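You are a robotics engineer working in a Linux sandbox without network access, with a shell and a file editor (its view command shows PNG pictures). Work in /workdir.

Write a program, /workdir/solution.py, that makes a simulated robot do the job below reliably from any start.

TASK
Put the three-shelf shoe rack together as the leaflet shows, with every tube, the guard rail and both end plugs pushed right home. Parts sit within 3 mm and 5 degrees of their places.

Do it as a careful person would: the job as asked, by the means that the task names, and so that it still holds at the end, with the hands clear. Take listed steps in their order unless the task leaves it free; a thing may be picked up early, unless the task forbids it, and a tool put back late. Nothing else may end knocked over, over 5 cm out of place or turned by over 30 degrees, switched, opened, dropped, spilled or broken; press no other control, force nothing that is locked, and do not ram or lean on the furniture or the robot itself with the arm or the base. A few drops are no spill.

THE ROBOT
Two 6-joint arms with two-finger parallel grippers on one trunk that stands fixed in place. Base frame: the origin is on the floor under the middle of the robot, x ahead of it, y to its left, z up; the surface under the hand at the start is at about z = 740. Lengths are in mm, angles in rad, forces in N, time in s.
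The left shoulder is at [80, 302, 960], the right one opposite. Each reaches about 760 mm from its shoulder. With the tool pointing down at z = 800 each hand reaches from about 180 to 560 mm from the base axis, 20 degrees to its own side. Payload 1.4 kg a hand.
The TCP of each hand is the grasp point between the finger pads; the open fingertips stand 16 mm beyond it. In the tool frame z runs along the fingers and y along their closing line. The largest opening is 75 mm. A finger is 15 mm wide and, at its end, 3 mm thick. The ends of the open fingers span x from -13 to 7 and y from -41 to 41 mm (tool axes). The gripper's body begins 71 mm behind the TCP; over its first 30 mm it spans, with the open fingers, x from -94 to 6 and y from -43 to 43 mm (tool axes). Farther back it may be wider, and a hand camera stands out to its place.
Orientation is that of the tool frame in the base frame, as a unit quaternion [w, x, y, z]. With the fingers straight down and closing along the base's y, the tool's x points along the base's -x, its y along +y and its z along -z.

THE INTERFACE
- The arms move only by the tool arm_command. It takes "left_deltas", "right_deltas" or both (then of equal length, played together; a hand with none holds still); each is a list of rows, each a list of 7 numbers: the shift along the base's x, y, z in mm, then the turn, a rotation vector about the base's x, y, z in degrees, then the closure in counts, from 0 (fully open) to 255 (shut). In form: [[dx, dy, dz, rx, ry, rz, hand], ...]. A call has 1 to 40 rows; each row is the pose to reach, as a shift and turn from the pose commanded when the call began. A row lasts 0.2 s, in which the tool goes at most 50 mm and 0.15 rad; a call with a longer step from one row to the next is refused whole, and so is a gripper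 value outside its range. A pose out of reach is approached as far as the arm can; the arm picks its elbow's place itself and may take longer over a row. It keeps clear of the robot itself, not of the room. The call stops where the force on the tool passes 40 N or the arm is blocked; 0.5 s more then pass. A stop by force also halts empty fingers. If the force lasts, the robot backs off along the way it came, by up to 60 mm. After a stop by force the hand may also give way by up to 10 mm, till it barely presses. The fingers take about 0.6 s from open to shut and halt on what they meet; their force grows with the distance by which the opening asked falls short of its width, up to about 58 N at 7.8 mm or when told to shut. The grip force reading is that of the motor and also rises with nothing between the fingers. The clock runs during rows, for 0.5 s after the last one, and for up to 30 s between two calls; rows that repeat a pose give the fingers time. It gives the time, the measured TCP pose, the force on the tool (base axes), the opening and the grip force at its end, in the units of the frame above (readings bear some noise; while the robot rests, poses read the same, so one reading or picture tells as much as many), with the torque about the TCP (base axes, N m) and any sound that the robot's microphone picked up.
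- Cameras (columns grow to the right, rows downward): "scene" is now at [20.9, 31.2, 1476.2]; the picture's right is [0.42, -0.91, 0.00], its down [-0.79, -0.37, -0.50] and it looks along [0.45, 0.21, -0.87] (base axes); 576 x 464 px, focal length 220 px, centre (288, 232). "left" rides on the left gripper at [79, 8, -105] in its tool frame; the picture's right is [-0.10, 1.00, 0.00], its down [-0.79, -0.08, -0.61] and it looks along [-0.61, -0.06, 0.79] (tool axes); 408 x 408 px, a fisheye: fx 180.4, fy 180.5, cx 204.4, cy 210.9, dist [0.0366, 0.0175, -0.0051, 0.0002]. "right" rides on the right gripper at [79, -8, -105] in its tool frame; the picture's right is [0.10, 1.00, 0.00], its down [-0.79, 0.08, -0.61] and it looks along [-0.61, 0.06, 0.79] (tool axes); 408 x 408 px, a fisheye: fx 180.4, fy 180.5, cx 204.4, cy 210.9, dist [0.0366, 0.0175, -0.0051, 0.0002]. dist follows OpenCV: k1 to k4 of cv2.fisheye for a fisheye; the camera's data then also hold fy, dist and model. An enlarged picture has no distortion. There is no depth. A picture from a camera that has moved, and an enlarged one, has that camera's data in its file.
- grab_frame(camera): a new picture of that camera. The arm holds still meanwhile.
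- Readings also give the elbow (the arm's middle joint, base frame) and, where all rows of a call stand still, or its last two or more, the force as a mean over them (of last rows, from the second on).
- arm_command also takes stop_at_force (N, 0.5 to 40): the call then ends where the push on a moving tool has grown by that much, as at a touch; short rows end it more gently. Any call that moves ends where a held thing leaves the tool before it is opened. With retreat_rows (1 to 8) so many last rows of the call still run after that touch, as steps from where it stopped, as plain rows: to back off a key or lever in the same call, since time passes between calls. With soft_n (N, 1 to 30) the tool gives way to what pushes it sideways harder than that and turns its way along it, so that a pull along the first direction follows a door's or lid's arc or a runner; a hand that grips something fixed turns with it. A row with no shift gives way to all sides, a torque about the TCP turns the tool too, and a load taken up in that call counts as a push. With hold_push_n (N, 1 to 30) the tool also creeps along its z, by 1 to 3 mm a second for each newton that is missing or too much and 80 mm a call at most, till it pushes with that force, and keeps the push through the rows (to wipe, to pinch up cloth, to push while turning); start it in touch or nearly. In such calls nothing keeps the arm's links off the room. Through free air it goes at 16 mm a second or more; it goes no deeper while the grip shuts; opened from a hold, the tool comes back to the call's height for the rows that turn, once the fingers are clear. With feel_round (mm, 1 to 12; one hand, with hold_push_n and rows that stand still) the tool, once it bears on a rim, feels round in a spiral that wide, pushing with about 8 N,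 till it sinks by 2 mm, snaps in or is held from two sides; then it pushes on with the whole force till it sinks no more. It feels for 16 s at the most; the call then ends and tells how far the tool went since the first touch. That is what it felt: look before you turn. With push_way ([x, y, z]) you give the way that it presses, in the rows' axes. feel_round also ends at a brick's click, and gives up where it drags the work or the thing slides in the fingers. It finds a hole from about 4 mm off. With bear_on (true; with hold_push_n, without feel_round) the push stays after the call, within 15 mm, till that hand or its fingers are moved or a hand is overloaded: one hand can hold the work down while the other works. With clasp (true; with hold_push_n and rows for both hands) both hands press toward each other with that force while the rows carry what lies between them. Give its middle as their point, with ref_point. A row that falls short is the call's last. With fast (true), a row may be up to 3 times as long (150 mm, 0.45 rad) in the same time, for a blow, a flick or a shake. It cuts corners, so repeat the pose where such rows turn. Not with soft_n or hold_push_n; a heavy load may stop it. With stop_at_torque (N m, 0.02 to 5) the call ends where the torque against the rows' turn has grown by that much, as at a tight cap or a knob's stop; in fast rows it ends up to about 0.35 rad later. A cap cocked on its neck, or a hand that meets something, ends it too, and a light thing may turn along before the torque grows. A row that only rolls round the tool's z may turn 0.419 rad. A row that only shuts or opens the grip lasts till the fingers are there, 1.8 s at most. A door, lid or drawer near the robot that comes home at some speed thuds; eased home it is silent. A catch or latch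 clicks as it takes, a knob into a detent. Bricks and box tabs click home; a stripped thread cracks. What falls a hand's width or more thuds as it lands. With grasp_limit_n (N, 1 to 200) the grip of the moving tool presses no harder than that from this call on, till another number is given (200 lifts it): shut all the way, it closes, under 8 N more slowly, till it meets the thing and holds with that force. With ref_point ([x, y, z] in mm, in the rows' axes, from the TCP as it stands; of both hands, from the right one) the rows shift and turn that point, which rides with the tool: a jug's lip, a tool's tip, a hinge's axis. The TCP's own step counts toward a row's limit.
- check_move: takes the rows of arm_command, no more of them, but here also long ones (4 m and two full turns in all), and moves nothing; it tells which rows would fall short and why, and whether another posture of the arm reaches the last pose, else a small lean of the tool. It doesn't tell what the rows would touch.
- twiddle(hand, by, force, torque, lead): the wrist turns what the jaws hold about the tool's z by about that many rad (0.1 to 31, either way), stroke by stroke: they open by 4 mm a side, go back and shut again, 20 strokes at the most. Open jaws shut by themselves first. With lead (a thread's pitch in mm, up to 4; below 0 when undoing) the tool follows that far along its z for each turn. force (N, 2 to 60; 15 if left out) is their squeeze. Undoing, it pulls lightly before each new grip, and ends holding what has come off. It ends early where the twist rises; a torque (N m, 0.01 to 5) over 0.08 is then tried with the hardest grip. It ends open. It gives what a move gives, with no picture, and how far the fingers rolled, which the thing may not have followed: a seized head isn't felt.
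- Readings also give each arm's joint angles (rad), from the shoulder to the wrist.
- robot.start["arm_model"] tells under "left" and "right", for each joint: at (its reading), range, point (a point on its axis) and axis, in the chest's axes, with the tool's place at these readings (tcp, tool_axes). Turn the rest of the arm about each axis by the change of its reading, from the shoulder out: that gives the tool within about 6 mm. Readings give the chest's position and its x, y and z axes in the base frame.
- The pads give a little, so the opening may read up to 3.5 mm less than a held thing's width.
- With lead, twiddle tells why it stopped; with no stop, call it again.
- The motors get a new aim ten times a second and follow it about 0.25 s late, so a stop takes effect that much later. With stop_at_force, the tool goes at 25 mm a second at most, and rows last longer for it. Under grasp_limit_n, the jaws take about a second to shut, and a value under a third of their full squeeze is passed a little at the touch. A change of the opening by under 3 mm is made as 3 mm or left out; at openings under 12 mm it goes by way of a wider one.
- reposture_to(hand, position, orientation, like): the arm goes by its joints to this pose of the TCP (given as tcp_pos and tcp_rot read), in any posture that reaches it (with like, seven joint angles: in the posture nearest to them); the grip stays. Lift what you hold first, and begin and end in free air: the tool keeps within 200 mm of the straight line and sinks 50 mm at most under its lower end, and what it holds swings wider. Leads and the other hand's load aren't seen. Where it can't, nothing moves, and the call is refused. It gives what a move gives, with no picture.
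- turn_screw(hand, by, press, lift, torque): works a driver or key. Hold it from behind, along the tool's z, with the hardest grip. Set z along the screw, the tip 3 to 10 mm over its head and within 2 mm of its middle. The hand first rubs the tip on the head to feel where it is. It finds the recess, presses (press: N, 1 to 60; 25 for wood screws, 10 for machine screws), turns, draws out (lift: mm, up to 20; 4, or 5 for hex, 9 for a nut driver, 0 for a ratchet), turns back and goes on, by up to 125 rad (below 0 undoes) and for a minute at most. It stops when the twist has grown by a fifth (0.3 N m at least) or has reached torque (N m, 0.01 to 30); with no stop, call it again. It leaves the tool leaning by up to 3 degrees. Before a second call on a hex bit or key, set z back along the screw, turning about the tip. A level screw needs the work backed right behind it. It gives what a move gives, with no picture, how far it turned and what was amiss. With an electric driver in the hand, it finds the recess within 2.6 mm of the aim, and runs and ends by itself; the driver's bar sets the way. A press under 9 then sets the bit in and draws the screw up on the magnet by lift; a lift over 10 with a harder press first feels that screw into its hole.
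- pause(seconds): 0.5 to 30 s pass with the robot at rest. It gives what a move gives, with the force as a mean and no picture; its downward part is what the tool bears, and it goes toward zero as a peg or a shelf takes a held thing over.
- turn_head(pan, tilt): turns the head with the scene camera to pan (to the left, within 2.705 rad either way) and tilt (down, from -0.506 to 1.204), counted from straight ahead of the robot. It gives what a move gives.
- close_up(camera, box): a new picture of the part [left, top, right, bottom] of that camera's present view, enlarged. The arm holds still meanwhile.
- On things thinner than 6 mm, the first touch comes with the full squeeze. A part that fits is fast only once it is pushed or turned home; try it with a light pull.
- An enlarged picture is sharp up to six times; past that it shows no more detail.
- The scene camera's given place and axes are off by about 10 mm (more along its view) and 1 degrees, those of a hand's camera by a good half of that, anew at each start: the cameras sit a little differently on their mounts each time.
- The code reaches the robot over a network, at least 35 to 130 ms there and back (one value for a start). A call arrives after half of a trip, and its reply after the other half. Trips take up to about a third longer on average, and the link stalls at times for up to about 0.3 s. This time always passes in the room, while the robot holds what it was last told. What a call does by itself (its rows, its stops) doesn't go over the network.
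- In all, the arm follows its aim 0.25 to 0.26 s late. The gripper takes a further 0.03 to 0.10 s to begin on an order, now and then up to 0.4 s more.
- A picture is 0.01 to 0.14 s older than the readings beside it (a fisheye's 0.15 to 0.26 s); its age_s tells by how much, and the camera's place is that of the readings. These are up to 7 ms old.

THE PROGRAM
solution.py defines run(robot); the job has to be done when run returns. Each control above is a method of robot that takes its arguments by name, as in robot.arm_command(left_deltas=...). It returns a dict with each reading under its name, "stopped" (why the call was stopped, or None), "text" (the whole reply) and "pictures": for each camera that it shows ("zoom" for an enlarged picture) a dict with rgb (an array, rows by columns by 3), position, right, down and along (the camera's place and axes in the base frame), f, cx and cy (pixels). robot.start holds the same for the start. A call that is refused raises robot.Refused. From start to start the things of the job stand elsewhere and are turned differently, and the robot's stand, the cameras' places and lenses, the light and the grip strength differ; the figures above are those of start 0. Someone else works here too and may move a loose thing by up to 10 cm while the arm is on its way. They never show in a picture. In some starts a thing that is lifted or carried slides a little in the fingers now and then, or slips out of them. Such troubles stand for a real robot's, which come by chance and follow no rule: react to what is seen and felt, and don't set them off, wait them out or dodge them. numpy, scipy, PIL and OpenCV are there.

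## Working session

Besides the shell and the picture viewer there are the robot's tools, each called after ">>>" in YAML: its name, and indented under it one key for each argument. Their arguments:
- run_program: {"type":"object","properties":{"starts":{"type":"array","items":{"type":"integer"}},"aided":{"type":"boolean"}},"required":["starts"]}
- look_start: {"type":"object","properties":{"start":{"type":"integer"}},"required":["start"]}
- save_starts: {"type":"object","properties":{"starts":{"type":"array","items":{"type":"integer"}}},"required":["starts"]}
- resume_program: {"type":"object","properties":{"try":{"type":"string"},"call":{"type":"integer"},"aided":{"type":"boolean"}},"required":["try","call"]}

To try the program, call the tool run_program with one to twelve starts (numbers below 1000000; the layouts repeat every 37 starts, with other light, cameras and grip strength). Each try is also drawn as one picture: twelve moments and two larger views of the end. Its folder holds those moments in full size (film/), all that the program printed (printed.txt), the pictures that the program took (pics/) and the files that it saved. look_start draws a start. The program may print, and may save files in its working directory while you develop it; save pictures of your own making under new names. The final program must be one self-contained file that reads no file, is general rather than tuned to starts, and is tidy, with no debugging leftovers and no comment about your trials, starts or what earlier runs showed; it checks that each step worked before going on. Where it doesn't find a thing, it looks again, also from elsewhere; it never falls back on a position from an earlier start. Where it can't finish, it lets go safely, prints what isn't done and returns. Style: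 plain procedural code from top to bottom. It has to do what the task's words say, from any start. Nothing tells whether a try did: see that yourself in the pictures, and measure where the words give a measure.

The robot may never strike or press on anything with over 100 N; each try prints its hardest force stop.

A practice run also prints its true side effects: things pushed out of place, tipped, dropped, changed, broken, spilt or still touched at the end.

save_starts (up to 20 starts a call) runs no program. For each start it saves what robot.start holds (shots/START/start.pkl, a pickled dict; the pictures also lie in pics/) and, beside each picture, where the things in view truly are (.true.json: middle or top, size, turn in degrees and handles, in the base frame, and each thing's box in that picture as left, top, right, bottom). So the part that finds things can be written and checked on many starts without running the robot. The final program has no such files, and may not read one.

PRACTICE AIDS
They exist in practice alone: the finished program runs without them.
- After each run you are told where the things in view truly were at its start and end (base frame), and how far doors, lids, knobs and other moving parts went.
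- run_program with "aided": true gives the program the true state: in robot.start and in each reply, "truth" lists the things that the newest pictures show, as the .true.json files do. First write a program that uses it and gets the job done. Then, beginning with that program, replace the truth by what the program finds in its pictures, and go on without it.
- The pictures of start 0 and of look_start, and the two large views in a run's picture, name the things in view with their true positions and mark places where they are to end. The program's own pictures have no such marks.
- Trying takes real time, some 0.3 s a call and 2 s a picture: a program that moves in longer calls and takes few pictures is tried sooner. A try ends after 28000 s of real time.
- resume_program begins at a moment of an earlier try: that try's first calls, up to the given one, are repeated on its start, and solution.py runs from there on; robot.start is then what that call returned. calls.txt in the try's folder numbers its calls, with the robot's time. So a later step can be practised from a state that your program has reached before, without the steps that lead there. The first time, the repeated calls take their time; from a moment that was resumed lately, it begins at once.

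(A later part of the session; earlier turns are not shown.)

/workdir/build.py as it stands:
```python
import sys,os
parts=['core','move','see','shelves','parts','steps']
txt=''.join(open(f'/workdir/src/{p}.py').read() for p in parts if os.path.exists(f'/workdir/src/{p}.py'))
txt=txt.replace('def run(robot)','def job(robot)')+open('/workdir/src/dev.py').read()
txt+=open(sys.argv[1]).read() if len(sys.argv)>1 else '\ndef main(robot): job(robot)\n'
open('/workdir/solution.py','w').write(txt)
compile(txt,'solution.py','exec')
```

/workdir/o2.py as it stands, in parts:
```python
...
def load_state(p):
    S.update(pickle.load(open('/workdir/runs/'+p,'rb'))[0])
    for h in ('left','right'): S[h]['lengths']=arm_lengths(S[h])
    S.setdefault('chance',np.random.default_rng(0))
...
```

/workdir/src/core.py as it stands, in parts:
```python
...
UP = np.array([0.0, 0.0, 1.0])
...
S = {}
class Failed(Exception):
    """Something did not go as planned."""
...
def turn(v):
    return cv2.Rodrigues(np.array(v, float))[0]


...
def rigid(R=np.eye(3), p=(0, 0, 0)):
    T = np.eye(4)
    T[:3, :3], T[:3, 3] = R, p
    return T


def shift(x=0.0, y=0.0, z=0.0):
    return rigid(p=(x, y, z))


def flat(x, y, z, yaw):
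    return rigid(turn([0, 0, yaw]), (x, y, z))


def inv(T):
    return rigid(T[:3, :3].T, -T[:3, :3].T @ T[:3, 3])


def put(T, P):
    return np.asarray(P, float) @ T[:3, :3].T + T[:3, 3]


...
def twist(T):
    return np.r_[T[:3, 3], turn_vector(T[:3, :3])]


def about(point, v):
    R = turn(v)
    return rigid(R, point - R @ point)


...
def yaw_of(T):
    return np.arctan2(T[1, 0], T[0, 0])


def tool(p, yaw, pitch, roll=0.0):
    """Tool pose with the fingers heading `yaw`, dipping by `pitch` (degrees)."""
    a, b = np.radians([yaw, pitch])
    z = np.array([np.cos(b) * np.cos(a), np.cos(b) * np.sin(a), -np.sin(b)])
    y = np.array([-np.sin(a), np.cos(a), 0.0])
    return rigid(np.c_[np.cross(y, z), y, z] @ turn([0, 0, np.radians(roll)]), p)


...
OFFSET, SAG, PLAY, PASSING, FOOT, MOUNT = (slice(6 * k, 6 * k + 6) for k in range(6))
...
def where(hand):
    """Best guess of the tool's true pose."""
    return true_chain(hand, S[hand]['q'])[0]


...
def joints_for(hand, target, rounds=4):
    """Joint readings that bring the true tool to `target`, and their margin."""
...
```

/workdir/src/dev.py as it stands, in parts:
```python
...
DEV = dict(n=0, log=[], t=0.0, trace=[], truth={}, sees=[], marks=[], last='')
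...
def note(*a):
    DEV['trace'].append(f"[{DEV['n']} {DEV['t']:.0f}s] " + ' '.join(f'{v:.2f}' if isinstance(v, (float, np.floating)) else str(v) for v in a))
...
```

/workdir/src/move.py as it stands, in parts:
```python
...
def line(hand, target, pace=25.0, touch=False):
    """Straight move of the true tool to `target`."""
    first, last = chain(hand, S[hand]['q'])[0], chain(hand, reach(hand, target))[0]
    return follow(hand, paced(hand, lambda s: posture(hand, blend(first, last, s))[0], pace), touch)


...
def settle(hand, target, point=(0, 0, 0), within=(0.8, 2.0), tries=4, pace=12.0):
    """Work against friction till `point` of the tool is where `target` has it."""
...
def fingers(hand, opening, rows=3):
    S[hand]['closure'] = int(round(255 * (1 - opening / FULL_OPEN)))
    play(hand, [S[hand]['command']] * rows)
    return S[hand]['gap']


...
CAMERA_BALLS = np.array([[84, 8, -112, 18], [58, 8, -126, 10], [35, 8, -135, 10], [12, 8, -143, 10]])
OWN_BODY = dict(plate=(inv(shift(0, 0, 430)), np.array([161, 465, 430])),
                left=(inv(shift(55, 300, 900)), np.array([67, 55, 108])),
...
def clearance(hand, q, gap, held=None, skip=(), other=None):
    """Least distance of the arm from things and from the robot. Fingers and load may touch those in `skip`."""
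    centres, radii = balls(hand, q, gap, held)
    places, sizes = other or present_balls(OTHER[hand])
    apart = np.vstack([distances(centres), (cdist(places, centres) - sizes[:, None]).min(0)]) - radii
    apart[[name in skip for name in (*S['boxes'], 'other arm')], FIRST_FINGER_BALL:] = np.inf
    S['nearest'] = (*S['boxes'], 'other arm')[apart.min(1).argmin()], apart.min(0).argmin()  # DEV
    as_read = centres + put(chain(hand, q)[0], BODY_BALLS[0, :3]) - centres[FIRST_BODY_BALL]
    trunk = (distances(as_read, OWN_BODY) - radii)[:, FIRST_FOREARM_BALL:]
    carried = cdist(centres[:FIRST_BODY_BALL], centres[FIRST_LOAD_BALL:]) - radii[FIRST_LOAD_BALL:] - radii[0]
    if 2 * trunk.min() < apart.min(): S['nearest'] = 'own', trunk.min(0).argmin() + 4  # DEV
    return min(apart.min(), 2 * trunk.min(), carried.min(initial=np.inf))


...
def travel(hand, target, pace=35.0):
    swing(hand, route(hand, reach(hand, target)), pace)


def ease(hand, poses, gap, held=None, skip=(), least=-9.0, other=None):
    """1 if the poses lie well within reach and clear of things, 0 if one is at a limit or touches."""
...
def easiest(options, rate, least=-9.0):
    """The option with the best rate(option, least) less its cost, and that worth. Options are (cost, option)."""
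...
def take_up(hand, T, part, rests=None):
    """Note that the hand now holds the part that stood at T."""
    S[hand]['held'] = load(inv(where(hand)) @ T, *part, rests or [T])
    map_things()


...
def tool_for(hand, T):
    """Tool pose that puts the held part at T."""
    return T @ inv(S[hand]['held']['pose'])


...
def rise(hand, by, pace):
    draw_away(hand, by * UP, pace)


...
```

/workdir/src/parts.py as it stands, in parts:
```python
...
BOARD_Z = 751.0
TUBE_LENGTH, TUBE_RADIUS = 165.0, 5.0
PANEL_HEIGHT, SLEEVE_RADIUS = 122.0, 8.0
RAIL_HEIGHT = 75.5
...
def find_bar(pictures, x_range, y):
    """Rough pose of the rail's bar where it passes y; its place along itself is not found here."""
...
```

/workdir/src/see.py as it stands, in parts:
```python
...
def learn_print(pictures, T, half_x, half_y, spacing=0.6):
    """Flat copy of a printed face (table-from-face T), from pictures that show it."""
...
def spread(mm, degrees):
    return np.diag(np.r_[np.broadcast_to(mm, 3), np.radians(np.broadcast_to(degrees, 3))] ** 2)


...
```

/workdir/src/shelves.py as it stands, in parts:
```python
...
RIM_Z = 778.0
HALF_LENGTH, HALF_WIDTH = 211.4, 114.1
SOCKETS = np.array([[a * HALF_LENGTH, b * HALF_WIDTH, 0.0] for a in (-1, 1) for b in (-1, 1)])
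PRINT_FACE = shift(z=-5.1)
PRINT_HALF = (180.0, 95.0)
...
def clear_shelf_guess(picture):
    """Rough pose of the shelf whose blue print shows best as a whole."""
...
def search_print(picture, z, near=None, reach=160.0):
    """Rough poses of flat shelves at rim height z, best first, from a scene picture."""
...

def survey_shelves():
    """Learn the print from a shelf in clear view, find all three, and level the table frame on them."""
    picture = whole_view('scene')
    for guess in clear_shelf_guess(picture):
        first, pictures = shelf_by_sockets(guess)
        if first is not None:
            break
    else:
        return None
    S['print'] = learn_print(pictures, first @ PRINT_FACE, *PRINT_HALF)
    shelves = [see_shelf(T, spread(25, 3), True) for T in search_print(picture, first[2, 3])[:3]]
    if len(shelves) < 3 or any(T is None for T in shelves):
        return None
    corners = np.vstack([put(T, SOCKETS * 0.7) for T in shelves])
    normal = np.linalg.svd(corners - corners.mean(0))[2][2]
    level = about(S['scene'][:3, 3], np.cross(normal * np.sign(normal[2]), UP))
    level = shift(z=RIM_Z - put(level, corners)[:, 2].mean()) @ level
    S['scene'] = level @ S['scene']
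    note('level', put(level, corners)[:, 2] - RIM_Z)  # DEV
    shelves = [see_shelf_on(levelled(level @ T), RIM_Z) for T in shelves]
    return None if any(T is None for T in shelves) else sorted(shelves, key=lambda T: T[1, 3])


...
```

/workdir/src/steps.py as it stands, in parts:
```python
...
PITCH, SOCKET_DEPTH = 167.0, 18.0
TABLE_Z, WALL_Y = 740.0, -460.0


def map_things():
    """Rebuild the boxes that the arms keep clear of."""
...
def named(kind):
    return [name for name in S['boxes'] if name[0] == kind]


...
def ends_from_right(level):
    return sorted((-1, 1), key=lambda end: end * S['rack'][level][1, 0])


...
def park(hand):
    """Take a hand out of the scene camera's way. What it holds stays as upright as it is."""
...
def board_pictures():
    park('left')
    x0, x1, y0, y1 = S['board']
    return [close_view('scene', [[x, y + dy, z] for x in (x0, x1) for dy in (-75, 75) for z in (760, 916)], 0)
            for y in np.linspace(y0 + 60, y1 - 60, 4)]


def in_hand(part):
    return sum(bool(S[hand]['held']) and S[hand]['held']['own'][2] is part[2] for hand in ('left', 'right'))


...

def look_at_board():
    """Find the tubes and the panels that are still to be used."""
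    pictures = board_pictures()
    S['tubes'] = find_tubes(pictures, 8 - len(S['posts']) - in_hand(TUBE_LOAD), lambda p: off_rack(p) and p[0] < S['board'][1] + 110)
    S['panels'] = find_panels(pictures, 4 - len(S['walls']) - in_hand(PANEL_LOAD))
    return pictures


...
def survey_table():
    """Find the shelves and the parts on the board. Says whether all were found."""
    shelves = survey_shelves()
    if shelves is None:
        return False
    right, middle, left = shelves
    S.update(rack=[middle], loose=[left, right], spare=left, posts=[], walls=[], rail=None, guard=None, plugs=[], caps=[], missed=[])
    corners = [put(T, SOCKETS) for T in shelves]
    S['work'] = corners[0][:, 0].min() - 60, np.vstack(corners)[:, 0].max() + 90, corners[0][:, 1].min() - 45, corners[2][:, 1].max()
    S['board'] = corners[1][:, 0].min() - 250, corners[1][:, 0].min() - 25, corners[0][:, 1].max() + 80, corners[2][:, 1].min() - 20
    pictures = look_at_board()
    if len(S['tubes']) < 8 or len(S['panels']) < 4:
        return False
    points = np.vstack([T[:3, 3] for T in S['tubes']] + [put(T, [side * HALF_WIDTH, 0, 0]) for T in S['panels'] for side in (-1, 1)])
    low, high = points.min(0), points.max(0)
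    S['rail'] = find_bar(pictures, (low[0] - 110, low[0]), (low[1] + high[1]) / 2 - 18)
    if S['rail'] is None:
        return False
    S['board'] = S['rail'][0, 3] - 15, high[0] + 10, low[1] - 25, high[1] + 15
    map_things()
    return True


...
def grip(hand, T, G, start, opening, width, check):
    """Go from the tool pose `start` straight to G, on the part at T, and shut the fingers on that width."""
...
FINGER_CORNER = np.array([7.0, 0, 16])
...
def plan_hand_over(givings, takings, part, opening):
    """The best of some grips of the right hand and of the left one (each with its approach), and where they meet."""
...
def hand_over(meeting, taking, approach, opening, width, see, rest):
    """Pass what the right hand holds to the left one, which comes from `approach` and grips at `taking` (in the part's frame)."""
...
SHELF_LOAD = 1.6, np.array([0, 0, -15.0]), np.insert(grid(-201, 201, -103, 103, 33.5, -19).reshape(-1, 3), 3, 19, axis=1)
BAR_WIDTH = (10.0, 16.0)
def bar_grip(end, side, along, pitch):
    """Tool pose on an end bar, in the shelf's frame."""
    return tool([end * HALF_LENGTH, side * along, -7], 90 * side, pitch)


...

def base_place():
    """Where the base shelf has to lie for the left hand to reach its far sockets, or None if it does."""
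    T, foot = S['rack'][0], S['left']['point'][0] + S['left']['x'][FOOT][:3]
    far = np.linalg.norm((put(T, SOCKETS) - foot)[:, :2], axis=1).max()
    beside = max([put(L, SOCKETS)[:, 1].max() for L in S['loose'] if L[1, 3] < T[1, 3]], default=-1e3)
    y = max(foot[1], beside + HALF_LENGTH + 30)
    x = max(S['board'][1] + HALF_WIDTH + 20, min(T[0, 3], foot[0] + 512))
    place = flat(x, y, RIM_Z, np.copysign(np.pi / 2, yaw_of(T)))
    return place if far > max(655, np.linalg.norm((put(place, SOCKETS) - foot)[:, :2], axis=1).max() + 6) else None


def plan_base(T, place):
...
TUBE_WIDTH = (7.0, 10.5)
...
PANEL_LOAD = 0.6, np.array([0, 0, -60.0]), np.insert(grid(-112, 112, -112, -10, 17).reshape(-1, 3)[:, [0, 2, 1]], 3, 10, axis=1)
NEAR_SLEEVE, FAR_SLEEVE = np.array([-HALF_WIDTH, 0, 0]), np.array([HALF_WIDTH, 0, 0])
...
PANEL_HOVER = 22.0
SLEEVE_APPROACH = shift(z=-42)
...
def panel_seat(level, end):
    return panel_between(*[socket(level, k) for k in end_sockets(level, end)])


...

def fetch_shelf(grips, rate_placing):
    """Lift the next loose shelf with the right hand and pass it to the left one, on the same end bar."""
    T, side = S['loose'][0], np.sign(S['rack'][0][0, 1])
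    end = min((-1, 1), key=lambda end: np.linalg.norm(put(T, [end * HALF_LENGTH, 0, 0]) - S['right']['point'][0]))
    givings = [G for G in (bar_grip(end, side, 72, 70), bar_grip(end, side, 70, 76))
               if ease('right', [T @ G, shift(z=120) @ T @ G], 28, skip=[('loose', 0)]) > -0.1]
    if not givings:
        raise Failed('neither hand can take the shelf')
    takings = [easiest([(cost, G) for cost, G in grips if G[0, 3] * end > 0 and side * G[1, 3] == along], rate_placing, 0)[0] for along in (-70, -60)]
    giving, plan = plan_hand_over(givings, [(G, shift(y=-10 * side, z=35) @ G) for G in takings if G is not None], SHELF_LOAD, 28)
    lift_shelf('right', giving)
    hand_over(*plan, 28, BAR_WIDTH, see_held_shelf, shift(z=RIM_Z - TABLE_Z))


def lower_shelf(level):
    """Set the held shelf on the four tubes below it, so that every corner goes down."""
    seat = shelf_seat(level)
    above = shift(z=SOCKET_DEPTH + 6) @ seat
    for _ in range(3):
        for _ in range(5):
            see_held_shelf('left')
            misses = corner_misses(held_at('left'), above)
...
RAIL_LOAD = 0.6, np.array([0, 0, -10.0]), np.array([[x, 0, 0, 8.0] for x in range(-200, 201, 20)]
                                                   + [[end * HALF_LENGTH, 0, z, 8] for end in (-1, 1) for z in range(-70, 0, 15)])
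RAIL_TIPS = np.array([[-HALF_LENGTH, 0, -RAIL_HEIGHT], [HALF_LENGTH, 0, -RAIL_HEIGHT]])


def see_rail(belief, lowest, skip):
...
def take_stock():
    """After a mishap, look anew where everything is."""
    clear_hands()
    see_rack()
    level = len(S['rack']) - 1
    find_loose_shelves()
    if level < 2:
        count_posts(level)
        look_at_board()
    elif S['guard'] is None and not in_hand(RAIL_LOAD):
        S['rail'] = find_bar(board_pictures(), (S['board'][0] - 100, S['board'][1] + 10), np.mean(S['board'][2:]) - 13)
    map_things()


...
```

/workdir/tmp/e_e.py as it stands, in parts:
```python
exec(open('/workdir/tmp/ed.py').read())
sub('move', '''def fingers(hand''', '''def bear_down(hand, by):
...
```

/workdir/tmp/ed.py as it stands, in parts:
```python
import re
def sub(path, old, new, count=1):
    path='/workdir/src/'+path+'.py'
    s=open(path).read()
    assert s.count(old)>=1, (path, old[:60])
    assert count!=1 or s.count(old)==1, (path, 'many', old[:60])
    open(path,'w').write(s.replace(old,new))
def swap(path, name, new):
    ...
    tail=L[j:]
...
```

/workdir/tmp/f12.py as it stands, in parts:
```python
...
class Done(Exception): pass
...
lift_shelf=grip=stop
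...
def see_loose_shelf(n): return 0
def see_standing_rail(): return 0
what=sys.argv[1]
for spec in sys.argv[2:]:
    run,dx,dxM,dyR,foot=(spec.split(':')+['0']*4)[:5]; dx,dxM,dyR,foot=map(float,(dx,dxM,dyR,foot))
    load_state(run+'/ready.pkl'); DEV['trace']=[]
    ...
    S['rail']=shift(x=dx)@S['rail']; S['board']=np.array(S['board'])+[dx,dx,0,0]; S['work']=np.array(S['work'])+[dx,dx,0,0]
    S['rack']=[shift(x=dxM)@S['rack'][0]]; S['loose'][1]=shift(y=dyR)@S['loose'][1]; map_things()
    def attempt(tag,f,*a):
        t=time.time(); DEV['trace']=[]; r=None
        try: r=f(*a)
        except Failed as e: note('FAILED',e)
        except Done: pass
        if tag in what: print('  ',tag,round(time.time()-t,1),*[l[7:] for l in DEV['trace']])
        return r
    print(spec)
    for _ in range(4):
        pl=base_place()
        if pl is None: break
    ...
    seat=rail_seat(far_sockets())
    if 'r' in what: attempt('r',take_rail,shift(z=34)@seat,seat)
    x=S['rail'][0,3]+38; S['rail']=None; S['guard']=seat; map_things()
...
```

View /workdir/runs/053_start20/film.png

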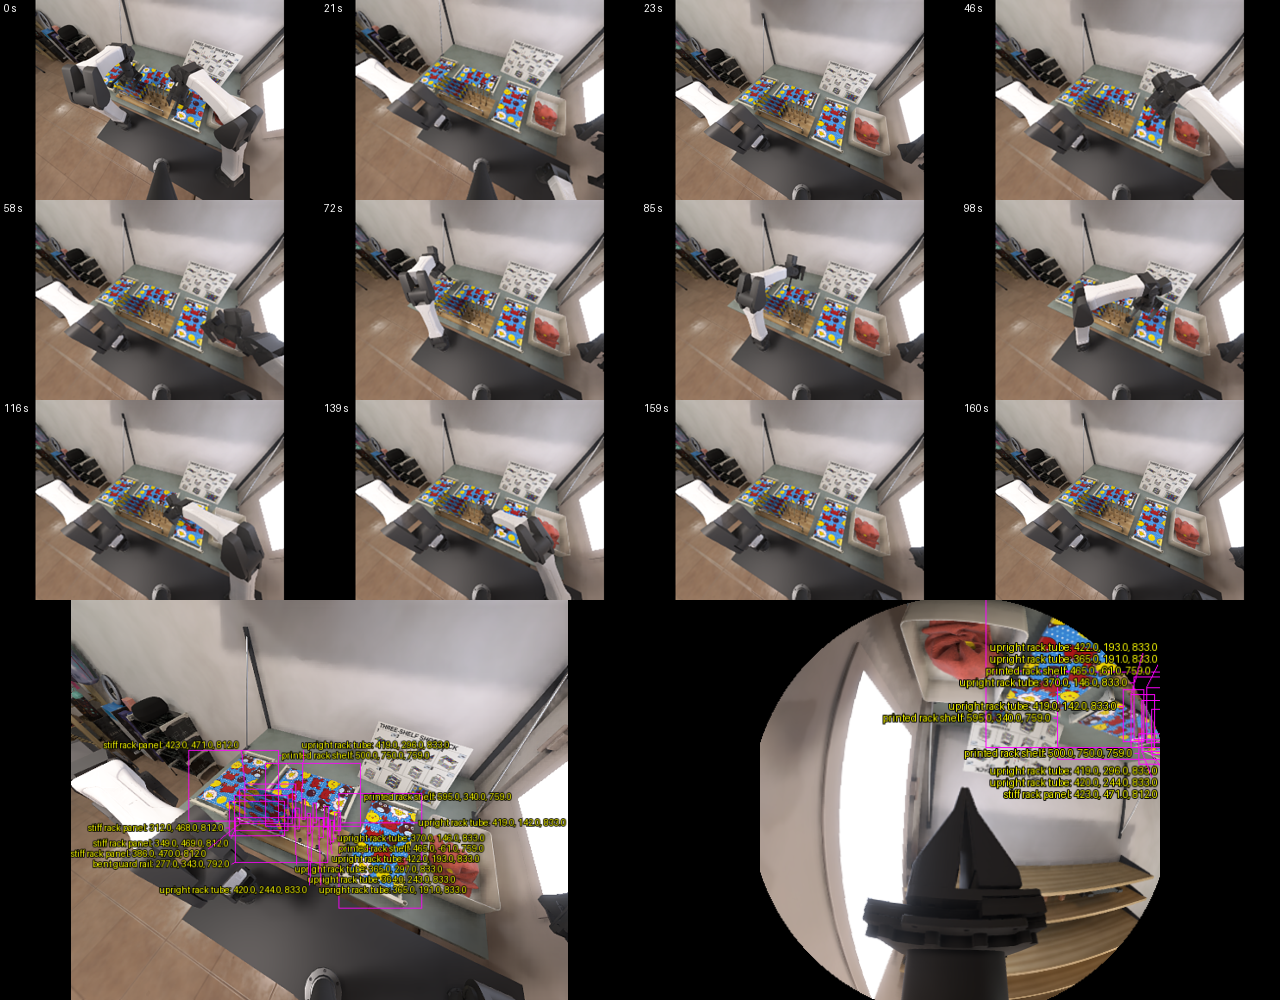

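```bash
cd /workdir && cat > tmp/e1.py <<'E'
exec(open('/workdir/tmp/ed.py').read())
sub('move',"OWN_BODY = dict(plate=(inv(shift(0, 0, 430)), np.array([161, 465, 430])),","PLATE_EDGE = 165.0\nOWN_BODY = dict(plate=(inv(shift(0, 0, 430)), np.array([PLATE_EDGE, 465, 430])),")
sub('move',"return min(apart.min(), 2 * trunk.min(), carried","return min(apart.min(), 3 * trunk.min() - 9, carried")
sub('move',"if 2 * trunk.min() < apart.min()","if 3 * trunk.min() - 9 < apart.min()")
swap('steps','fetch_shelf','''def fetch_shelf(grips, rate_placing):
    """Lift the next loose shelf with the right hand and pass it to the left one, which takes the nearer end bar."""
    T, side = S['loose'][0], np.sign(S['rack'][0][0, 1])
    end = min((-1, 1), key=lambda end: np.linalg.norm(put(T, [end * HALF_LENGTH, 0, 0]) - S['right']['point'][0]))

    def rate_lifting(G, least=-9.0):
        return ease('right', [T @ G, shift(z=120) @ T @ G], 28, skip=[('loose', 0)], least=least)

    givings, alongs = [G for G in (bar_grip(end, side, 72, 70), bar_grip(end, side, 70, 76)) if rate_lifting(G) > 0], (-70, -60)
    if not givings:
        far, w = easiest([(abs(along) / 400 + abs(pitch - 55) / 300, bar_grip(-end, side, along, pitch))
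                          for along in range(-60, 73, 12) for pitch in range(35, 81, 5)], rate_lifting, -0.3)
        if far is None:
            raise Failed('neither hand can take the shelf')
        note('far bar', far[:3, 3], np.degrees(np.arcsin(-far[2, 2])), w)  # DEV
        givings, alongs = [far], (-60, -30)
    takings = [easiest([(cost, G) for cost, G in grips if G[0, 3] * end > 0 and side * G[1, 3] == along], rate_placing, 0)[0] for along in alongs]
    giving, plan = plan_hand_over(givings, [(G, shift(y=-10 * side, z=35) @ G) for G in takings if G is not None], SHELF_LOAD, 28)
    lift_shelf('right', giving)
    hand_over(*plan, 28, BAR_WIDTH, see_held_shelf, shift(z=RIM_Z - TABLE_Z))
''')
E
python3 tmp/e1.py; sed -i 's/^    run,dx,dxM,dyR,foot=(spec.split.*$/    run,dx,dxM,dyR,foot,dxB,dxR=(spec.split(":")+["0"]*6)[:7]; dx,dxM,dyR,foot,dxB,dxR=map(float,(dx,dxM,dyR,foot,dxB,dxR))/' tmp/f12.py
python3 - <<'E'
s=open('/workdir/tmp/f12.py').read()
s=s.replace("S['loose'][1]=shift(y=dyR)@S['loose'][1]; map_things()","S['loose'][1]=shift(x=dxR,y=dyR)@S['loose'][1]\n    for kind in ('panels','tubes'): S[kind]=[shift(x=dxB)@T for T in S[kind]]\n    S['rail']=shift(x=dxB)@S['rail']; S['board']=np.array(S['board'])+[dxB,dxB,0,0]; map_things()")
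s=s.replace("print(spec)","print(spec,'rail',S['rail'][0,3].round(),'R',S['loose'][1][:2,3].round(),'M',S['rack'][0][:2,3].round(),'feet',S['left']['x'][FOOT][:2].round(),S['right']['x'][FOOT][:2].round())")
open('/workdir/tmp/f12.py','w').write(s)
E
(python3 tmp/f12.py psrg 049_start35:0:0:0:0:30 049_start35:0:0:0:0:38:-16 > tmp/o1.txt 2>&1 &) ; python3 tmp/f12.py psrg 049_start32 049_start31 > tmp/o2.txt 2>&1; sleep 5; cut -c1-250 tmp/o1.txt tmp/o2.txt
```

```text
049_start35:0:0:0:0:30 rail 204.0 R [395. -70.] M [496. 362.] feet [-3. -1.] [ 9. -4.]
   p 0.2 plan panel 2 65.00 -6.00 [-114.73    0.07  -11.64] 0.84
   p 0.1 plan panel 2 50.00 -6.00 [-115.06    0.1   -11.85] 0.89
   s 0.1 shelf grip [-211.4   -30.     -7.     -1.79    1.79    0.69] 48.00 0.97
   p 0.2 plan panel 0 40.00 -11.00 [-116.17    0.4   -11.23] 0.84
   p 0.5 plan panel 0 40.00 -6.00 [-115.24    0.12  -61.04] -0.24
   s 1.4 FAILED neither hand can take the shelf
   r 0.3 rail grips [0.   0.   0.   1.75 0.   0.  ] 1.00 [-110.    0.    0.] 60.00 0.82 meeting [-110.    0.    0.] [0. 0. 0.] [340.   0. 980.] 87.00 0.95
   g 0.1 plan plug 51 0.92
   g 0.1 plan plug 51 0.90
   g 0.2 plan plug 48 0.85
   g 0.2 plan plug 48 0.85
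049_start35:0:0:0:0:38:-16 rail 212.0 R [379. -70.] M [496. 362.] feet [-3. -1.] [ 9. -4.]
   p 0.6 plan panel 2 65.00 0.00 [-114.1    0.   -13. ] 0.69
   p 0.1 plan panel 2 50.00 0.00 [-114.1    0.   -13. ] 0.90
   s 0.0 shelf grip [-211.4   -30.     -7.     -1.69    1.69    0.81] 39.00 1.00
   p 0.3 plan panel 0 40.00 -15.00 [-116.87    0.74  -10.59] 0.80
   p 0.5 plan panel 0 40.00 -6.00 [-115.24    0.12  -61.04] -0.24
   s 1.6 far bar [211.4   0.   -7. ] 35.00 -0.08 meeting [211.4   0.   -7. ] [-211.4  -60.    -7. ] [ 320.   40. 1020.] -100.00 0.96
   r 0.3 rail grips [0.   0.   0.   1.75 0.   0.  ] 1.00 [-110.    0.    0.] 60.00 0.82 meeting [-110.    0.    0.] [0. 0. 0.] [340.   0. 980.] 87.00 0.95
   g 0.1 plan plug 51 0.92
   g 0.1 plan plug 51 0.90
   g 0.2 plan plug 48 0.85
   g 0.2 plan plug 48 0.85
049_start32 rail 232.0 R [423. -53.] M [567. 354.] feet [8. 8.] [3. 2.]
   p 0.2 plan panel 2 65.00 -6.00 [-114.73    0.07  -11.64] 0.84
   p 0.0 plan panel 2 50.00 0.00 [-114.1    0.   -13. ] 0.95
   s 0.9 shelf grip [-211.4   -10.     -7.     -1.89    1.89    0.56] 57.00 0.89
   p 0.3 plan panel 0 35.00 -11.00 [-116.31    0.43  -33.42] 0.77
   p 0.5 plan panel 0 35.00 -11.00 [-116.31    0.43  -60.42] 0.18
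   s 1.3 FAILED neither hand can take the shelf
   r 0.2 rail grips [0.   0.   0.   1.75 0.   0.  ] 1.00 [-125.    0.    0.] 60.00 0.79 meeting [-125.    0.    0.] [0. 0. 0.] [340.   0. 980.] 80.00 0.97
   g 0.2 plan plug 48 0.89
   g 0.1 plan plug 48 0.89
   g 0.2 plan plug 48 0.85
   g 0.2 plan plug 48 0.85
049_start31 rail 178.0 R [463. -51.] M [557. 378.] feet [15. 11.] [25.  9.]
   p 0.2 plan panel 3 65.00 -6.00 [-114.73    0.07  -11.64] 0.84
   p 0.0 plan panel 2 50.00 0.00 [-114.1    0.   -13. ] 0.95
   s 0.3 shelf grip [-211.4   -30.     -7.     -1.89    1.89    0.56] 57.00 0.94
   p 0.2 plan panel 0 35.00 -11.00 [-116.31    0.43  -11.42] 0.82
   p 0.5 plan panel 0 35.00 -6.00 [-115.32    0.13  -61.14] -0.25
   s 16.0 meeting [-211.4   70.    -7. ] [-211.4  -70.    -7. ] [300.  20. 940.] -100.00 0.88
   r 0.2 rail grips [0.   0.   0.   1.75 0.   0.  ] 1.00 [-110.    0.    0.] 60.00 -4.57 meeting [-110.    0.    0.] [0. 0. 0.] [340.   0. 980.] 80.00 0.97
   g 0.4 plan plug 42 -0.18
   g 0.4 plan plug 42 -0.18
   g 0.4 FAILED no plug can be brought to a socket
   g 0.4 FAILED no plug can be brought to a socket
```

```bash
cd /workdir && cat > tmp/j5.py <<'E'
exec(open('/workdir/o2.py').read())
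load_state('049_start35/upper_tubes.pkl')
P=S['panels'][0]; print([T[:2,3] for T in S['panels']], S['rail'][:3,3])
rail0=S['rail']; b0=np.array(S['board'])
e0,e1=ends_from_right(1); S['walls'].append((1,e0))
seat=panel_seat(1,e1); hover=shift(z=TUBE_LENGTH-SOCKET_DEPTH+PANEL_HOVER)@seat
def why(Ts,gap,skip):
    out=[]
    for T in Ts:
        q,m=joints_for('left',T,2); c=clearance('left',q,gap,None,skip); r=S['left']['range']
        out.append((min(m/.12,c/18), f"J{np.minimum(q-r[:,0],r[:,1]-q).argmin()+1} {m:.2f}" if m/.12<c/18 else f"{S['nearest']} {c:.0f}"))
    return min(out)
for x in (246,265,283,300,320,357,395):
  for dB in (35,):
    T=shift(x=x-P[0,3])@P; S['panels']=[T]; S['rail']=shift(x=dB)@rail0; S['board']=b0+[dB,dB,0,0]; map_things()
    res=[]
    for pitch in range(20,70,5):
      for depth in (13,35,50,62):
        for yaw in (0,-6,-11,-15):
            G=tool(NEAR_SLEEVE-depth*UP,yaw,pitch)@shift(z=yaw/4)
            a=why([hover@G,seat@G,seat@G@shift(z=-45)],26,named('post')); b=why([T@G,T@G@SLEEVE_APPROACH,shift(z=38)@T@G],22,named('panel'))
            res.append((round(min(a[0],b[0],1)-(abs(pitch-45)/300+depth/400-yaw/100),2),pitch,depth,yaw,a[1],b[1]))
    print(x,dB); [print('   ',*r) for r in sorted(res,reverse=True)[:3]]
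E
python3 tmp/j5.py
```

```text
[array([276.28, 463.06]), array([238.96, 464.14])] [173.5  339.27 828.5 ]
246 35
    -0.94 40 62 -6 J4 -0.08 ('rail', np.int64(17)) -10
    -1.1 40 50 0 J4 -0.02 J6 -0.11
    -1.14 40 62 0 (('post', 1, 0), np.int64(14)) 4 J6 -0.12
265 35
    -0.75 40 50 0 J4 -0.02 J6 -0.07
    -0.78 40 62 0 (('post', 1, 0), np.int64(14)) 4 J6 -0.07
    -0.86 35 62 -11 J4 -0.02 ('rail', np.int64(17)) -10
283 35
    -0.49 35 62 -11 J4 -0.02 J6 0.05
    -0.6 30 62 -15 J4 0.01 ('rail', np.int64(17)) -4
    -0.65 35 50 -6 J4 0.03 J6 -0.05
300 35
    -0.35 30 62 -15 J4 0.01 ('board', np.int64(17)) 0
    -0.63 30 50 -11 J4 0.07 J6 -0.04
    -0.67 30 62 -11 (('post', 1, 0), np.int64(13)) 18 J6 -0.04
320 35
    -0.98 25 35 -15 J4 -0.05 (('rack', 1), np.int64(10)) -12
    -1.02 25 50 -15 J4 0.10 (('rack', 1), np.int64(10)) -12
    -1.05 25 62 -15 (('post', 1, 0), np.int64(13)) 26 ('board', np.int64(17)) -12
357 35
    -1.71 35 35 -6 J4 -0.13 (('rack', 1), np.int64(10)) -27
    -1.74 35 13 0 J4 -0.16 (('rack', 1), np.int64(12)) -30
    -1.77 30 13 0 J4 0.02 (('rack', 1), np.int64(10)) -30
395 35
    -2.15 40 35 0 J4 -0.14 (('rack', 1), np.int64(12)) -37
    -2.27 40 35 -6 J4 -0.25 (('rack', 1), np.int64(12)) -38
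    -2.45 45 50 0 J4 -0.18 (('rack', 1), np.int64(12)) -42
```

```bash
cd /workdir && cat > tmp/j5.py <<'E'
exec(open('/workdir/o2.py').read())
load_state('049_start35/upper_tubes.pkl')
P=S['panels'][0]
rail0=S['rail']; b0=np.array(S['board']); rack0=S['rack']
e0,e1=ends_from_right(1); S['walls'].append((1,e0))
def why(Ts,gap,skip,least):
    out=[]
    for T in Ts:
        q,m=joints_for('left',T,2); r=S['left']['range']
        if m/.12<least: return (-9,'')
        c=clearance('left',q,gap,None,skip)
        out.append((min(m/.12,c/18), f"J{np.minimum(q-r[:,0],r[:,1]-q).argmin()+1} {m:.2f}" if m/.12<c/18 else f"{S['nearest'][0]}/{S['nearest'][1]} {c:.0f}"))
    return min(out)
for spec in sys.argv[1:]:
    dB,dy,rx,ry=map(float,spec.split(','))
    S['rack']=[shift(rx-rack0[0][0,3],ry-rack0[0][1,3])@T for T in rack0]
    seat=panel_seat(1,e1); hover=shift(z=TUBE_LENGTH-SOCKET_DEPTH+PANEL_HOVER)@seat
    T=shift(x=243+dB-P[0,3],y=dy)@P; S['panels']=[T]; S['rail']=shift(168+dB-rail0[0,3],dy)@rail0; S['board']=b0+[dB,dB,dy,dy]; map_things()
    res=[]
    for pitch in range(20,55,5):
      for depth in (13,35,50,62):
        for yaw in (0,-6,-11,-15,-20,-25):
            G=tool(NEAR_SLEEVE-depth*UP,yaw,pitch)@shift(z=yaw/3.2)
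            a=why([hover@G,seat@G,seat@G@shift(z=-45)],26,named('post'),-.6)
            if a[0]<-.6: continue
            b=why([T@G,T@G@SLEEVE_APPROACH,shift(z=38)@T@G],22,named('panel'),-.6)
            res.append((round(min(a[0],b[0],1),2),pitch,depth,yaw,a[1],b[1]))
    print(spec); [print('   ',*r) for r in sorted(res,reverse=True)[:2]]
E
(python3 tmp/j5.py 35,0,496,362 35,0,530,362 35,0,530,305 35,0,496,305 30,25,496,362 > tmp/o1.txt &); python3 tmp/j5.py 30,25,530,305 0,0,530,305 50,0,545,340 50,0,545,305 50,0,570,305 100,0,595,340 > tmp/o2.txt; sleep 2; cat tmp/o1.txt tmp/o2.txt
```

```text
35,0,496,362
    -0.19 35 62 -11 J4 -0.02 J6 0.03
    -0.32 30 62 -15 J4 0.01 J6 -0.04
35,0,530,362
    -0.32 30 62 -15 J4 -0.01 J6 -0.04
    -0.39 40 62 0 J4 -0.03 J6 -0.05
35,0,530,305
    0.41 40 50 -6 J4 0.05 J6 0.06
    0.39 40 62 -11 ('post', 1, 0)/13 7 rail/17 12
35,0,496,305
    0.39 40 62 -11 ('post', 1, 0)/13 7 rail/17 12
    0.29 40 50 -6 ('post', 1, 0)/13 15 ('rack', 1)/10 5
30,25,496,362
    0.54 35 62 -6 ('post', 1, 0)/13 11 ('rack', 1)/10 10
    0.3 30 50 -11 J4 0.07 J6 0.04
30,25,530,305
    0.71 40 50 0 ('post', 1, 0)/14 13 J6 0.09
    0.64 35 50 -6 ('post', 1, 0)/13 18 J6 0.08
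0,0,530,305
    0.39 40 62 -11 ('post', 1, 0)/13 7 J6 0.06
    -0.01 45 62 0 ('post', 1, 0)/14 -0 J6 0.01
50,0,545,340
    0.05 35 62 -11 J4 0.01 rail/17 8
    -0.17 40 62 0 J4 0.03 J6 -0.02
50,0,545,305
    0.58 35 50 -11 J4 0.08 rail/17 11
    0.46 35 62 -11 ('post', 1, 0)/13 12 rail/17 8
50,0,570,305
    0.46 35 62 -11 ('post', 1, 0)/13 12 rail/17 8
    -0.02 35 50 -11 J4 -0.00 rail/17 11
100,0,595,340
    -0.0 30 62 -11 J4 0.00 board/17 -0
    -0.23 25 50 -15 J4 0.01 rail/17 -4
```

```bash
cd /workdir && cat > tmp/e1.py <<'E'
exec(open('/workdir/tmp/ed.py').read())
swap('steps','fetch_shelf','''def giving_grips(T, end, least):
    """The grips by which the right hand can lift a shelf at T and leave room on that end bar for the left one."""
    side = np.sign(S['rack'][0][0, 1])
    return [G for G in (bar_grip(end, side, 72, 70), bar_grip(end, side, 70, 76))
            if ease('right', [T @ G, shift(z=120) @ T @ G], 28, skip=[('loose', 0)]) > least]


def push_shelf_out(end):
    """Push the next loose shelf away from the robot's trunk, with the right hand's shut fingers in the slot beside an end bar."""
    T = S['loose'][0]
    by = next((by for by in range(15, 66, 5) if giving_grips(shift(by) @ T, end, 0.7)), 0)
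    tip = put(T, [end * (HALF_LENGTH - 11.5), 0, -17])
    options = [(lean / 100 + abs(pitch - 80) / 300, about(tip, [0, np.radians(lean), 0]) @ tool(tip, 90, pitch) @ shift(z=-FINGER_CORNER[2]))
               for lean in (20, 25, 30, 35) for pitch in (70, 80, 90)]
    G, worth = easiest(options, lambda G, least: ease('right', [shift(z=35) @ G, G, shift(by) @ G], 0, skip=[('loose', 0)], least=least), -0.5)
    if G is None or not by:
        raise Failed('neither hand can take the shelf')
    note('push shelf', by, G[:3, 2], worth)  # DEV
    fingers('right', 0)
    travel('right', shift(z=35) @ G)
    if see_loose_shelf(0) < 3:
        settle('right', shift(z=16) @ G)
        line('right', G, 4, touch=True)
        note('  in slot', where('right')[:3, 3] - G[:3, 3])  # DEV
        line('right', shift(by + 4) @ G, 4, touch=True)
        line('right', shift(by - 6, 0, 50) @ G, 10)
        S['loose'][0] = shift(by) @ T
    park('right')
    see_loose_shelf(0)


def fetch_shelf(grips, rate_placing):
    """Lift the next loose shelf with the right hand and pass it to the left one, on the same end bar."""
    side = np.sign(S['rack'][0][0, 1])
    end = min((-1, 1), key=lambda end: np.linalg.norm(put(S['loose'][0], [end * HALF_LENGTH, 0, 0]) - S['right']['point'][0]))
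    if not giving_grips(S['loose'][0], end, 0):
        push_shelf_out(end)
    takings = [easiest([(cost, G) for cost, G in grips if G[0, 3] * end > 0 and side * G[1, 3] == along], rate_placing, 0)[0] for along in (-70, -60)]
    giving, plan = plan_hand_over(giving_grips(S['loose'][0], end, 0), [(G, shift(y=-10 * side, z=35) @ G) for G in takings if G is not None], SHELF_LOAD, 28)
    lift_shelf('right', giving)
    hand_over(*plan, 28, BAR_WIDTH, see_held_shelf, shift(z=RIM_Z - TABLE_Z))
''')
sub('steps','''    S['rail'] = find_bar(pictures, (low[0] - 110, low[0]), (low[1] + high[1]) / 2 - 18)
    if S['rail'] is None:
        return False
    S['board'] = S['rail'][0, 3] - 15, high[0] + 10, low[1] - 25, high[1] + 15
''','''    S['rail'] = min(S['panels'], key=lambda T: T[0, 3]) @ RAIL_FROM_PANEL
    S['holders'] = [T[:2, 3] for T in S['tubes']]
    S['board'] = np.array([S['rail'][0, 3] - 15, high[0] + 10, low[1] - 25, high[1] + 15])
    S['slide'] = BOARD_SLIDE * (S['rail'][0, 3] < PLATE_EDGE + 45)
''')
sub('steps','''    pictures = look_at_board()
    if len(S['tubes']) < 8''','''    look_at_board()
    if len(S['tubes']) < 8''')
sub('steps','''in_hand(PANEL_LOAD))
    return pictures
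''','''in_hand(PANEL_LOAD))
''')
sub('steps',"TABLE_Z, WALL_Y = 740.0, -460.0\n","TABLE_Z, WALL_Y = 740.0, -460.0\nRAIL_FROM_PANEL = shift(-125, 38, RAIL_HEIGHT + 2 - PANEL_HEIGHT)\nBOARD_SLIDE = 33.0\n")
swap('steps','base_place','''def base_place():
    """Where the base shelf has to lie for the left hand to reach all round the rack, or None if it lies there."""
    T, foot = S['rack'][0], S['left']['point'][0] + S['left']['x'][FOOT][:3]
    far = np.linalg.norm((put(T, SOCKETS) - foot)[:, :2], axis=1).max()
    beside = max([put(L, SOCKETS)[:, 1].max() for L in S['loose'] if L[1, 3] < T[1, 3]], default=-1e3)
    y = max(foot[1], beside + HALF_LENGTH + 30)
    x = max(S['board'][1] + 1.3 * S['slide'] + HALF_WIDTH + 20, min(T[0, 3], foot[0] + 512))
    place = flat(x, y, RIM_Z, np.copysign(np.pi / 2, yaw_of(T)))
    too_far = far > max(655, np.linalg.norm((put(place, SOCKETS) - foot)[:, :2], axis=1).max() + 6)
    return place if too_far or T[1, 3] > y + 15 or T[0, 3] < x - 9 else None
''')
swap('steps','take_rail','''def slide_board():
    """Draw the board a little away from the robot's trunk by one of its empty tube holders."""
    by, middle = S['slide'], np.mean(S['board'][2:])
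    options = [(abs(p[1] - middle) / 300 + abs(pitch - 75) / 300, tool([*p, BOARD_Z + 21], heading, pitch))
               for p in S['holders'] for heading in range(-90, 91, 15) for pitch in range(55, 91, 10)]
    G, worth = easiest(options, lambda G, least: ease('left', [G, shift(z=40) @ G, shift(by, 0, 40) @ G], 36, skip=['board'], least=least), -0.5)
    if G is None:
        raise Failed('the rail stands too near to the robot')
    note('slide board', G[:3, 3], G[:3, 2], worth)  # DEV
    grip('left', G, G, shift(z=40) @ G, 36, HOLDER_WIDTH, lambda: True)
    before, S['slide'] = where('left'), 0
    settle('left', shift(by) @ before, within=(3, 3), tries=2, pace=3)
    line('left', where('left'), touch=True)
    moved = (where('left') - before)[:2, 3]
    note('  slid', moved, S['left']['gap'])  # DEV
    S['rail'], S['board'] = shift(*moved) @ S['rail'], S['board'] + np.repeat(moved, 2)
    map_things()
    fingers('left', 36)
    rise('left', 40, 12)
    park('left')


def plan_rail_lift():
    """Grip of the right hand on the bar of the standing rail, or None."""
    T = S['rail']
    picks = [(along / 600 + abs(pitch - 60) / 300, tool([-along, 0, 0], 0, pitch)) for along in range(110, 171, 15) for pitch in range(40, 91, 10)]
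    return easiest(picks, lambda G, least: ease('right', [T @ G, shift(z=100) @ T @ G], 26, skip=['rail'], least=least), 0.2 if S['slide'] else -1)[0]


def take_rail(hover, seat):
    """Lift the rail with the right hand and pass it to the left one, which takes the middle of its bar."""
    if S['rail'] is None:
        raise Failed('the rail is not to be found')
    if S['slide'] and plan_rail_lift() is None:
        slide_board()
    see_standing_rail([12, 7, 1], [1.5, 0.1, 2])
    T, giving = S['rail'], plan_rail_lift()
    if giving is None:
        raise Failed('the rail is out of reach')
    grips = [(abs(pitch - 10) / 300 + beyond / 100, tool(np.zeros(3), -90, pitch, 90) @ shift(z=-beyond)) for pitch in (0, 5, 10, 15) for beyond in (0, 5)]
    taking, worth = easiest(grips, lambda G, least: ease('left', [hover @ G, seat @ G], 26, least=least), -99)
    note('rail grips', twist(taking), worth, giving[:3, 3], np.degrees(np.arcsin(-giving[2, 2])))  # DEV
    giving, plan = plan_hand_over([giving], [(taking, taking @ shift(z=-45))], RAIL_LOAD, 26)
    grip('right', T, T @ giving, shift(z=40) @ T @ giving, 26, TUBE_WIDTH, lambda: see_standing_rail([12, 3, 1], [1.5, 0.1, 1]) < 5)
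    S['rail'] = None
    take_up('right', T, RAIL_LOAD)
    line('right', tool_for('right', shift(z=35) @ T), 8)
    rise('right', 70, 20)
    hand_over(*plan, 26, TUBE_WIDTH, see_held_rail, rigid(turn([np.pi / 2, 0, 0]), 16 * UP))
''')
sub('steps','''def see_standing_rail():
    """Bring the pose of the rail on the board up to date. Says how far it has moved."""
    old = S['rail']
    belief = dict(T=old, cov=spread([12, 3, 1], [1.5, 0.1, 1]))''','''def see_standing_rail(*doubt):
    """Bring the pose of the rail on the board up to date. Says how far it has moved."""
    old = S['rail']
    belief = dict(T=old, cov=spread(*doubt))''')
sub('steps',"[HALF_LENGTH, 0, -RAIL_HEIGHT]])\n","[HALF_LENGTH, 0, -RAIL_HEIGHT]])\nHOLDER_WIDTH = (12.0, 26.0)\n")
sub('steps',"""        S['rail'] = find_bar(board_pictures(), (S['board'][0] - 100, S['board'][1] + 10), np.mean(S['board'][2:]) - 13)
""","""        nearest = max(S['board'][0] - 100, PLATE_EDGE + S['left']['x'][FOOT][0] + 25)
        found = find_bar(board_pictures(), (nearest, S['board'][1] + 10), np.mean(S['board'][2:]) - 13)
        S['rail'] = S['rail'] if found is None else found
""")
sub('shelves','''def survey_shelves():''','''def shelf_guesses(picture):
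    """Rough poses of shelves: first of those whose print stands out, then of others with a print like theirs."""
    clear = clear_shelf_guess(picture)
    yield from clear
    if clear:
        S['print'] = learn_print([dict(picture, eye='scene')], clear[0] @ PRINT_FACE, *PRINT_HALF)
        yield from search_print(picture, RIM_Z)[:3]


def survey_shelves():''')
sub('shelves',"    for guess in clear_shelf_guess(picture):","    for guess in shelf_guesses(picture):")
E
python3 tmp/e1.py; python3 tmp/lint.py | grep -v "unused local"
python3 - <<'E'
s=open('/workdir/tmp/f12.py').read()
s=s.replace("def see_standing_rail(): return 0","def see_standing_rail(*a): return 0\nfingers=stop")
s=s.replace("    def attempt(tag","    S['rail']=min(S['panels'],key=lambda T:T[0,3])@RAIL_FROM_PANEL; S['board'][0]=S['rail'][0,3]-15; S['holders']=[T[:2,3] for T in S['tubes']]; S['slide']=BOARD_SLIDE*(S['rail'][0,3]<PLATE_EDGE+45); map_things()\n    def attempt(tag")
open('/workdir/tmp/f12.py','w').write(s)
E
(python3 tmp/f12.py bpsr 049_start35 049_start35:0:0:0:0:0:-16 > tmp/o1.txt 2>&1 &) ; python3 tmp/f12.py bpsrg 049_start32 049_start31 > tmp/o2.txt 2>&1; sleep 5; cut -c1-250 tmp/o1.txt tmp/o2.txt
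```

```text
unused globals ['_copy', 'go_on', 'job', 'knobs', 'run', 'tr', 'trt']
049_start35 rail 164.0 R [395. -70.] M [496. 362.] feet [-3. -1.] [ 9. -4.]
   b 0.0 base [495.83 361.96] [499.84 298.8 ] [499.84 298.8 ] grip [-211.4    0. ] 60.00 1.00
   p 0.2 plan panel 2 65.00 -6.00 [-114.73    0.07  -11.64] 0.84
   p 0.0 plan panel 2 55.00 0.00 [-114.1    0.   -13. ] 0.93
   s 0.2 shelf grip [-211.4   -30.     -7.     -1.89    1.89    0.56] 57.00 0.94
   p 0.2 plan panel 0 40.00 -11.00 [-116.17    0.4   -33.23] 0.79
   p 0.4 plan panel 0 40.00 -11.00 [-116.17    0.4   -60.23] 0.07
   s 1.0 push shelf 35 [-0.34  0.17 -0.93] 0.80
   r 0.4 slide board [254.93 292.31 772.  ] [ 0.21 -0.37 -0.91] 0.53
049_start35:0:0:0:0:0:-16 rail 164.0 R [379. -70.] M [496. 362.] feet [-3. -1.] [ 9. -4.]
   b 0.1 base [495.83 361.96] [499.84 298.8 ] [499.84 298.8 ] grip [-211.4    0. ] 60.00 1.00
   p 0.2 plan panel 2 65.00 -6.00 [-114.73    0.07  -11.64] 0.84
   p 0.0 plan panel 2 55.00 0.00 [-114.1    0.   -13. ] 0.93
   s 0.2 shelf grip [-211.4   -30.     -7.     -1.89    1.89    0.56] 57.00 0.94
   p 0.2 plan panel 0 40.00 -11.00 [-116.17    0.4   -33.23] 0.79
   p 0.5 plan panel 0 40.00 -11.00 [-116.17    0.4   -60.23] 0.07
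   s 1.1 push shelf 55 [-0.4   0.34 -0.85] 0.72
   r 0.4 slide board [254.93 292.31 772.  ] [ 0.21 -0.37 -0.91] 0.53
049_start32 rail 231.0 R [423. -53.] M [567. 354.] feet [8. 8.] [3. 2.]
   b 0.0 base [566.67 353.89] [566.67 307.58] [566.67 307.58] grip [-211.4    0. ] 55.00 1.00
   p 0.2 plan panel 2 65.00 -6.00 [-114.73    0.07  -11.64] 0.84
   p 0.0 plan panel 2 50.00 0.00 [-114.1    0.   -13. ] 0.95
   s 0.7 shelf grip [-211.4   -10.     -7.     -1.89    1.89    0.56] 57.00 0.89
   p 0.2 plan panel 0 35.00 -11.00 [-116.31    0.43  -33.42] 0.77
   p 0.4 plan panel 0 35.00 -11.00 [-116.31    0.43  -60.42] 0.22
   s 0.9 push shelf 15 [-0.34  0.17 -0.93] 0.80
   r 0.1 rail grips [0.   0.   0.   1.75 0.   0.  ] 1.00 [-125.    0.    0.] 60.00 meeting [-125.    0.    0.] [0. 0. 0.] [340.   0. 980.] 80.00 0.97
   g 0.1 plan plug 48 0.89
   g 0.1 plan plug 48 0.89
   g 0.2 plan plug 48 0.85
   g 0.2 plan plug 48 0.85
049_start31 rail 223.0 R [463. -51.] M [557. 378.] feet [15. 11.] [25.  9.]
   b 0.1 base [556.61 377.75] [556.61 310.76] [556.61 310.76] grip [-211.4    0. ] 60.00 1.00
   p 0.2 plan panel 3 65.00 -6.00 [-114.73    0.07  -11.64] 0.84
   p 0.0 plan panel 2 50.00 0.00 [-114.1    0.   -13. ] 0.95
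   s 0.3 shelf grip [-211.4   -20.     -7.     -1.83    1.83    0.65] 51.00 0.94
   p 0.2 plan panel 0 35.00 -11.00 [-116.31    0.43  -33.42] 0.77
   p 0.4 plan panel 0 35.00 -11.00 [-116.31    0.43  -48.42] 0.46
   s 16.9 meeting [-211.4   70.    -7. ] [-211.4  -70.    -7. ] [300.  20. 940.] -100.00 0.67
   r 0.1 rail grips [0.   0.   0.   1.75 0.   0.  ] 1.00 [-110.    0.    0.] 60.00 meeting [-110.    0.    0.] [0. 0. 0.] [340.   0. 980.] 80.00 0.97
   g 0.1 plan plug 48 0.89
   g 0.1 plan plug 48 0.89
   g 0.2 plan plug 48 0.85
   g 0.1 plan plug 48 0.85
```

```bash
cd /workdir && python3 build.py
```

```text
(no output)
```

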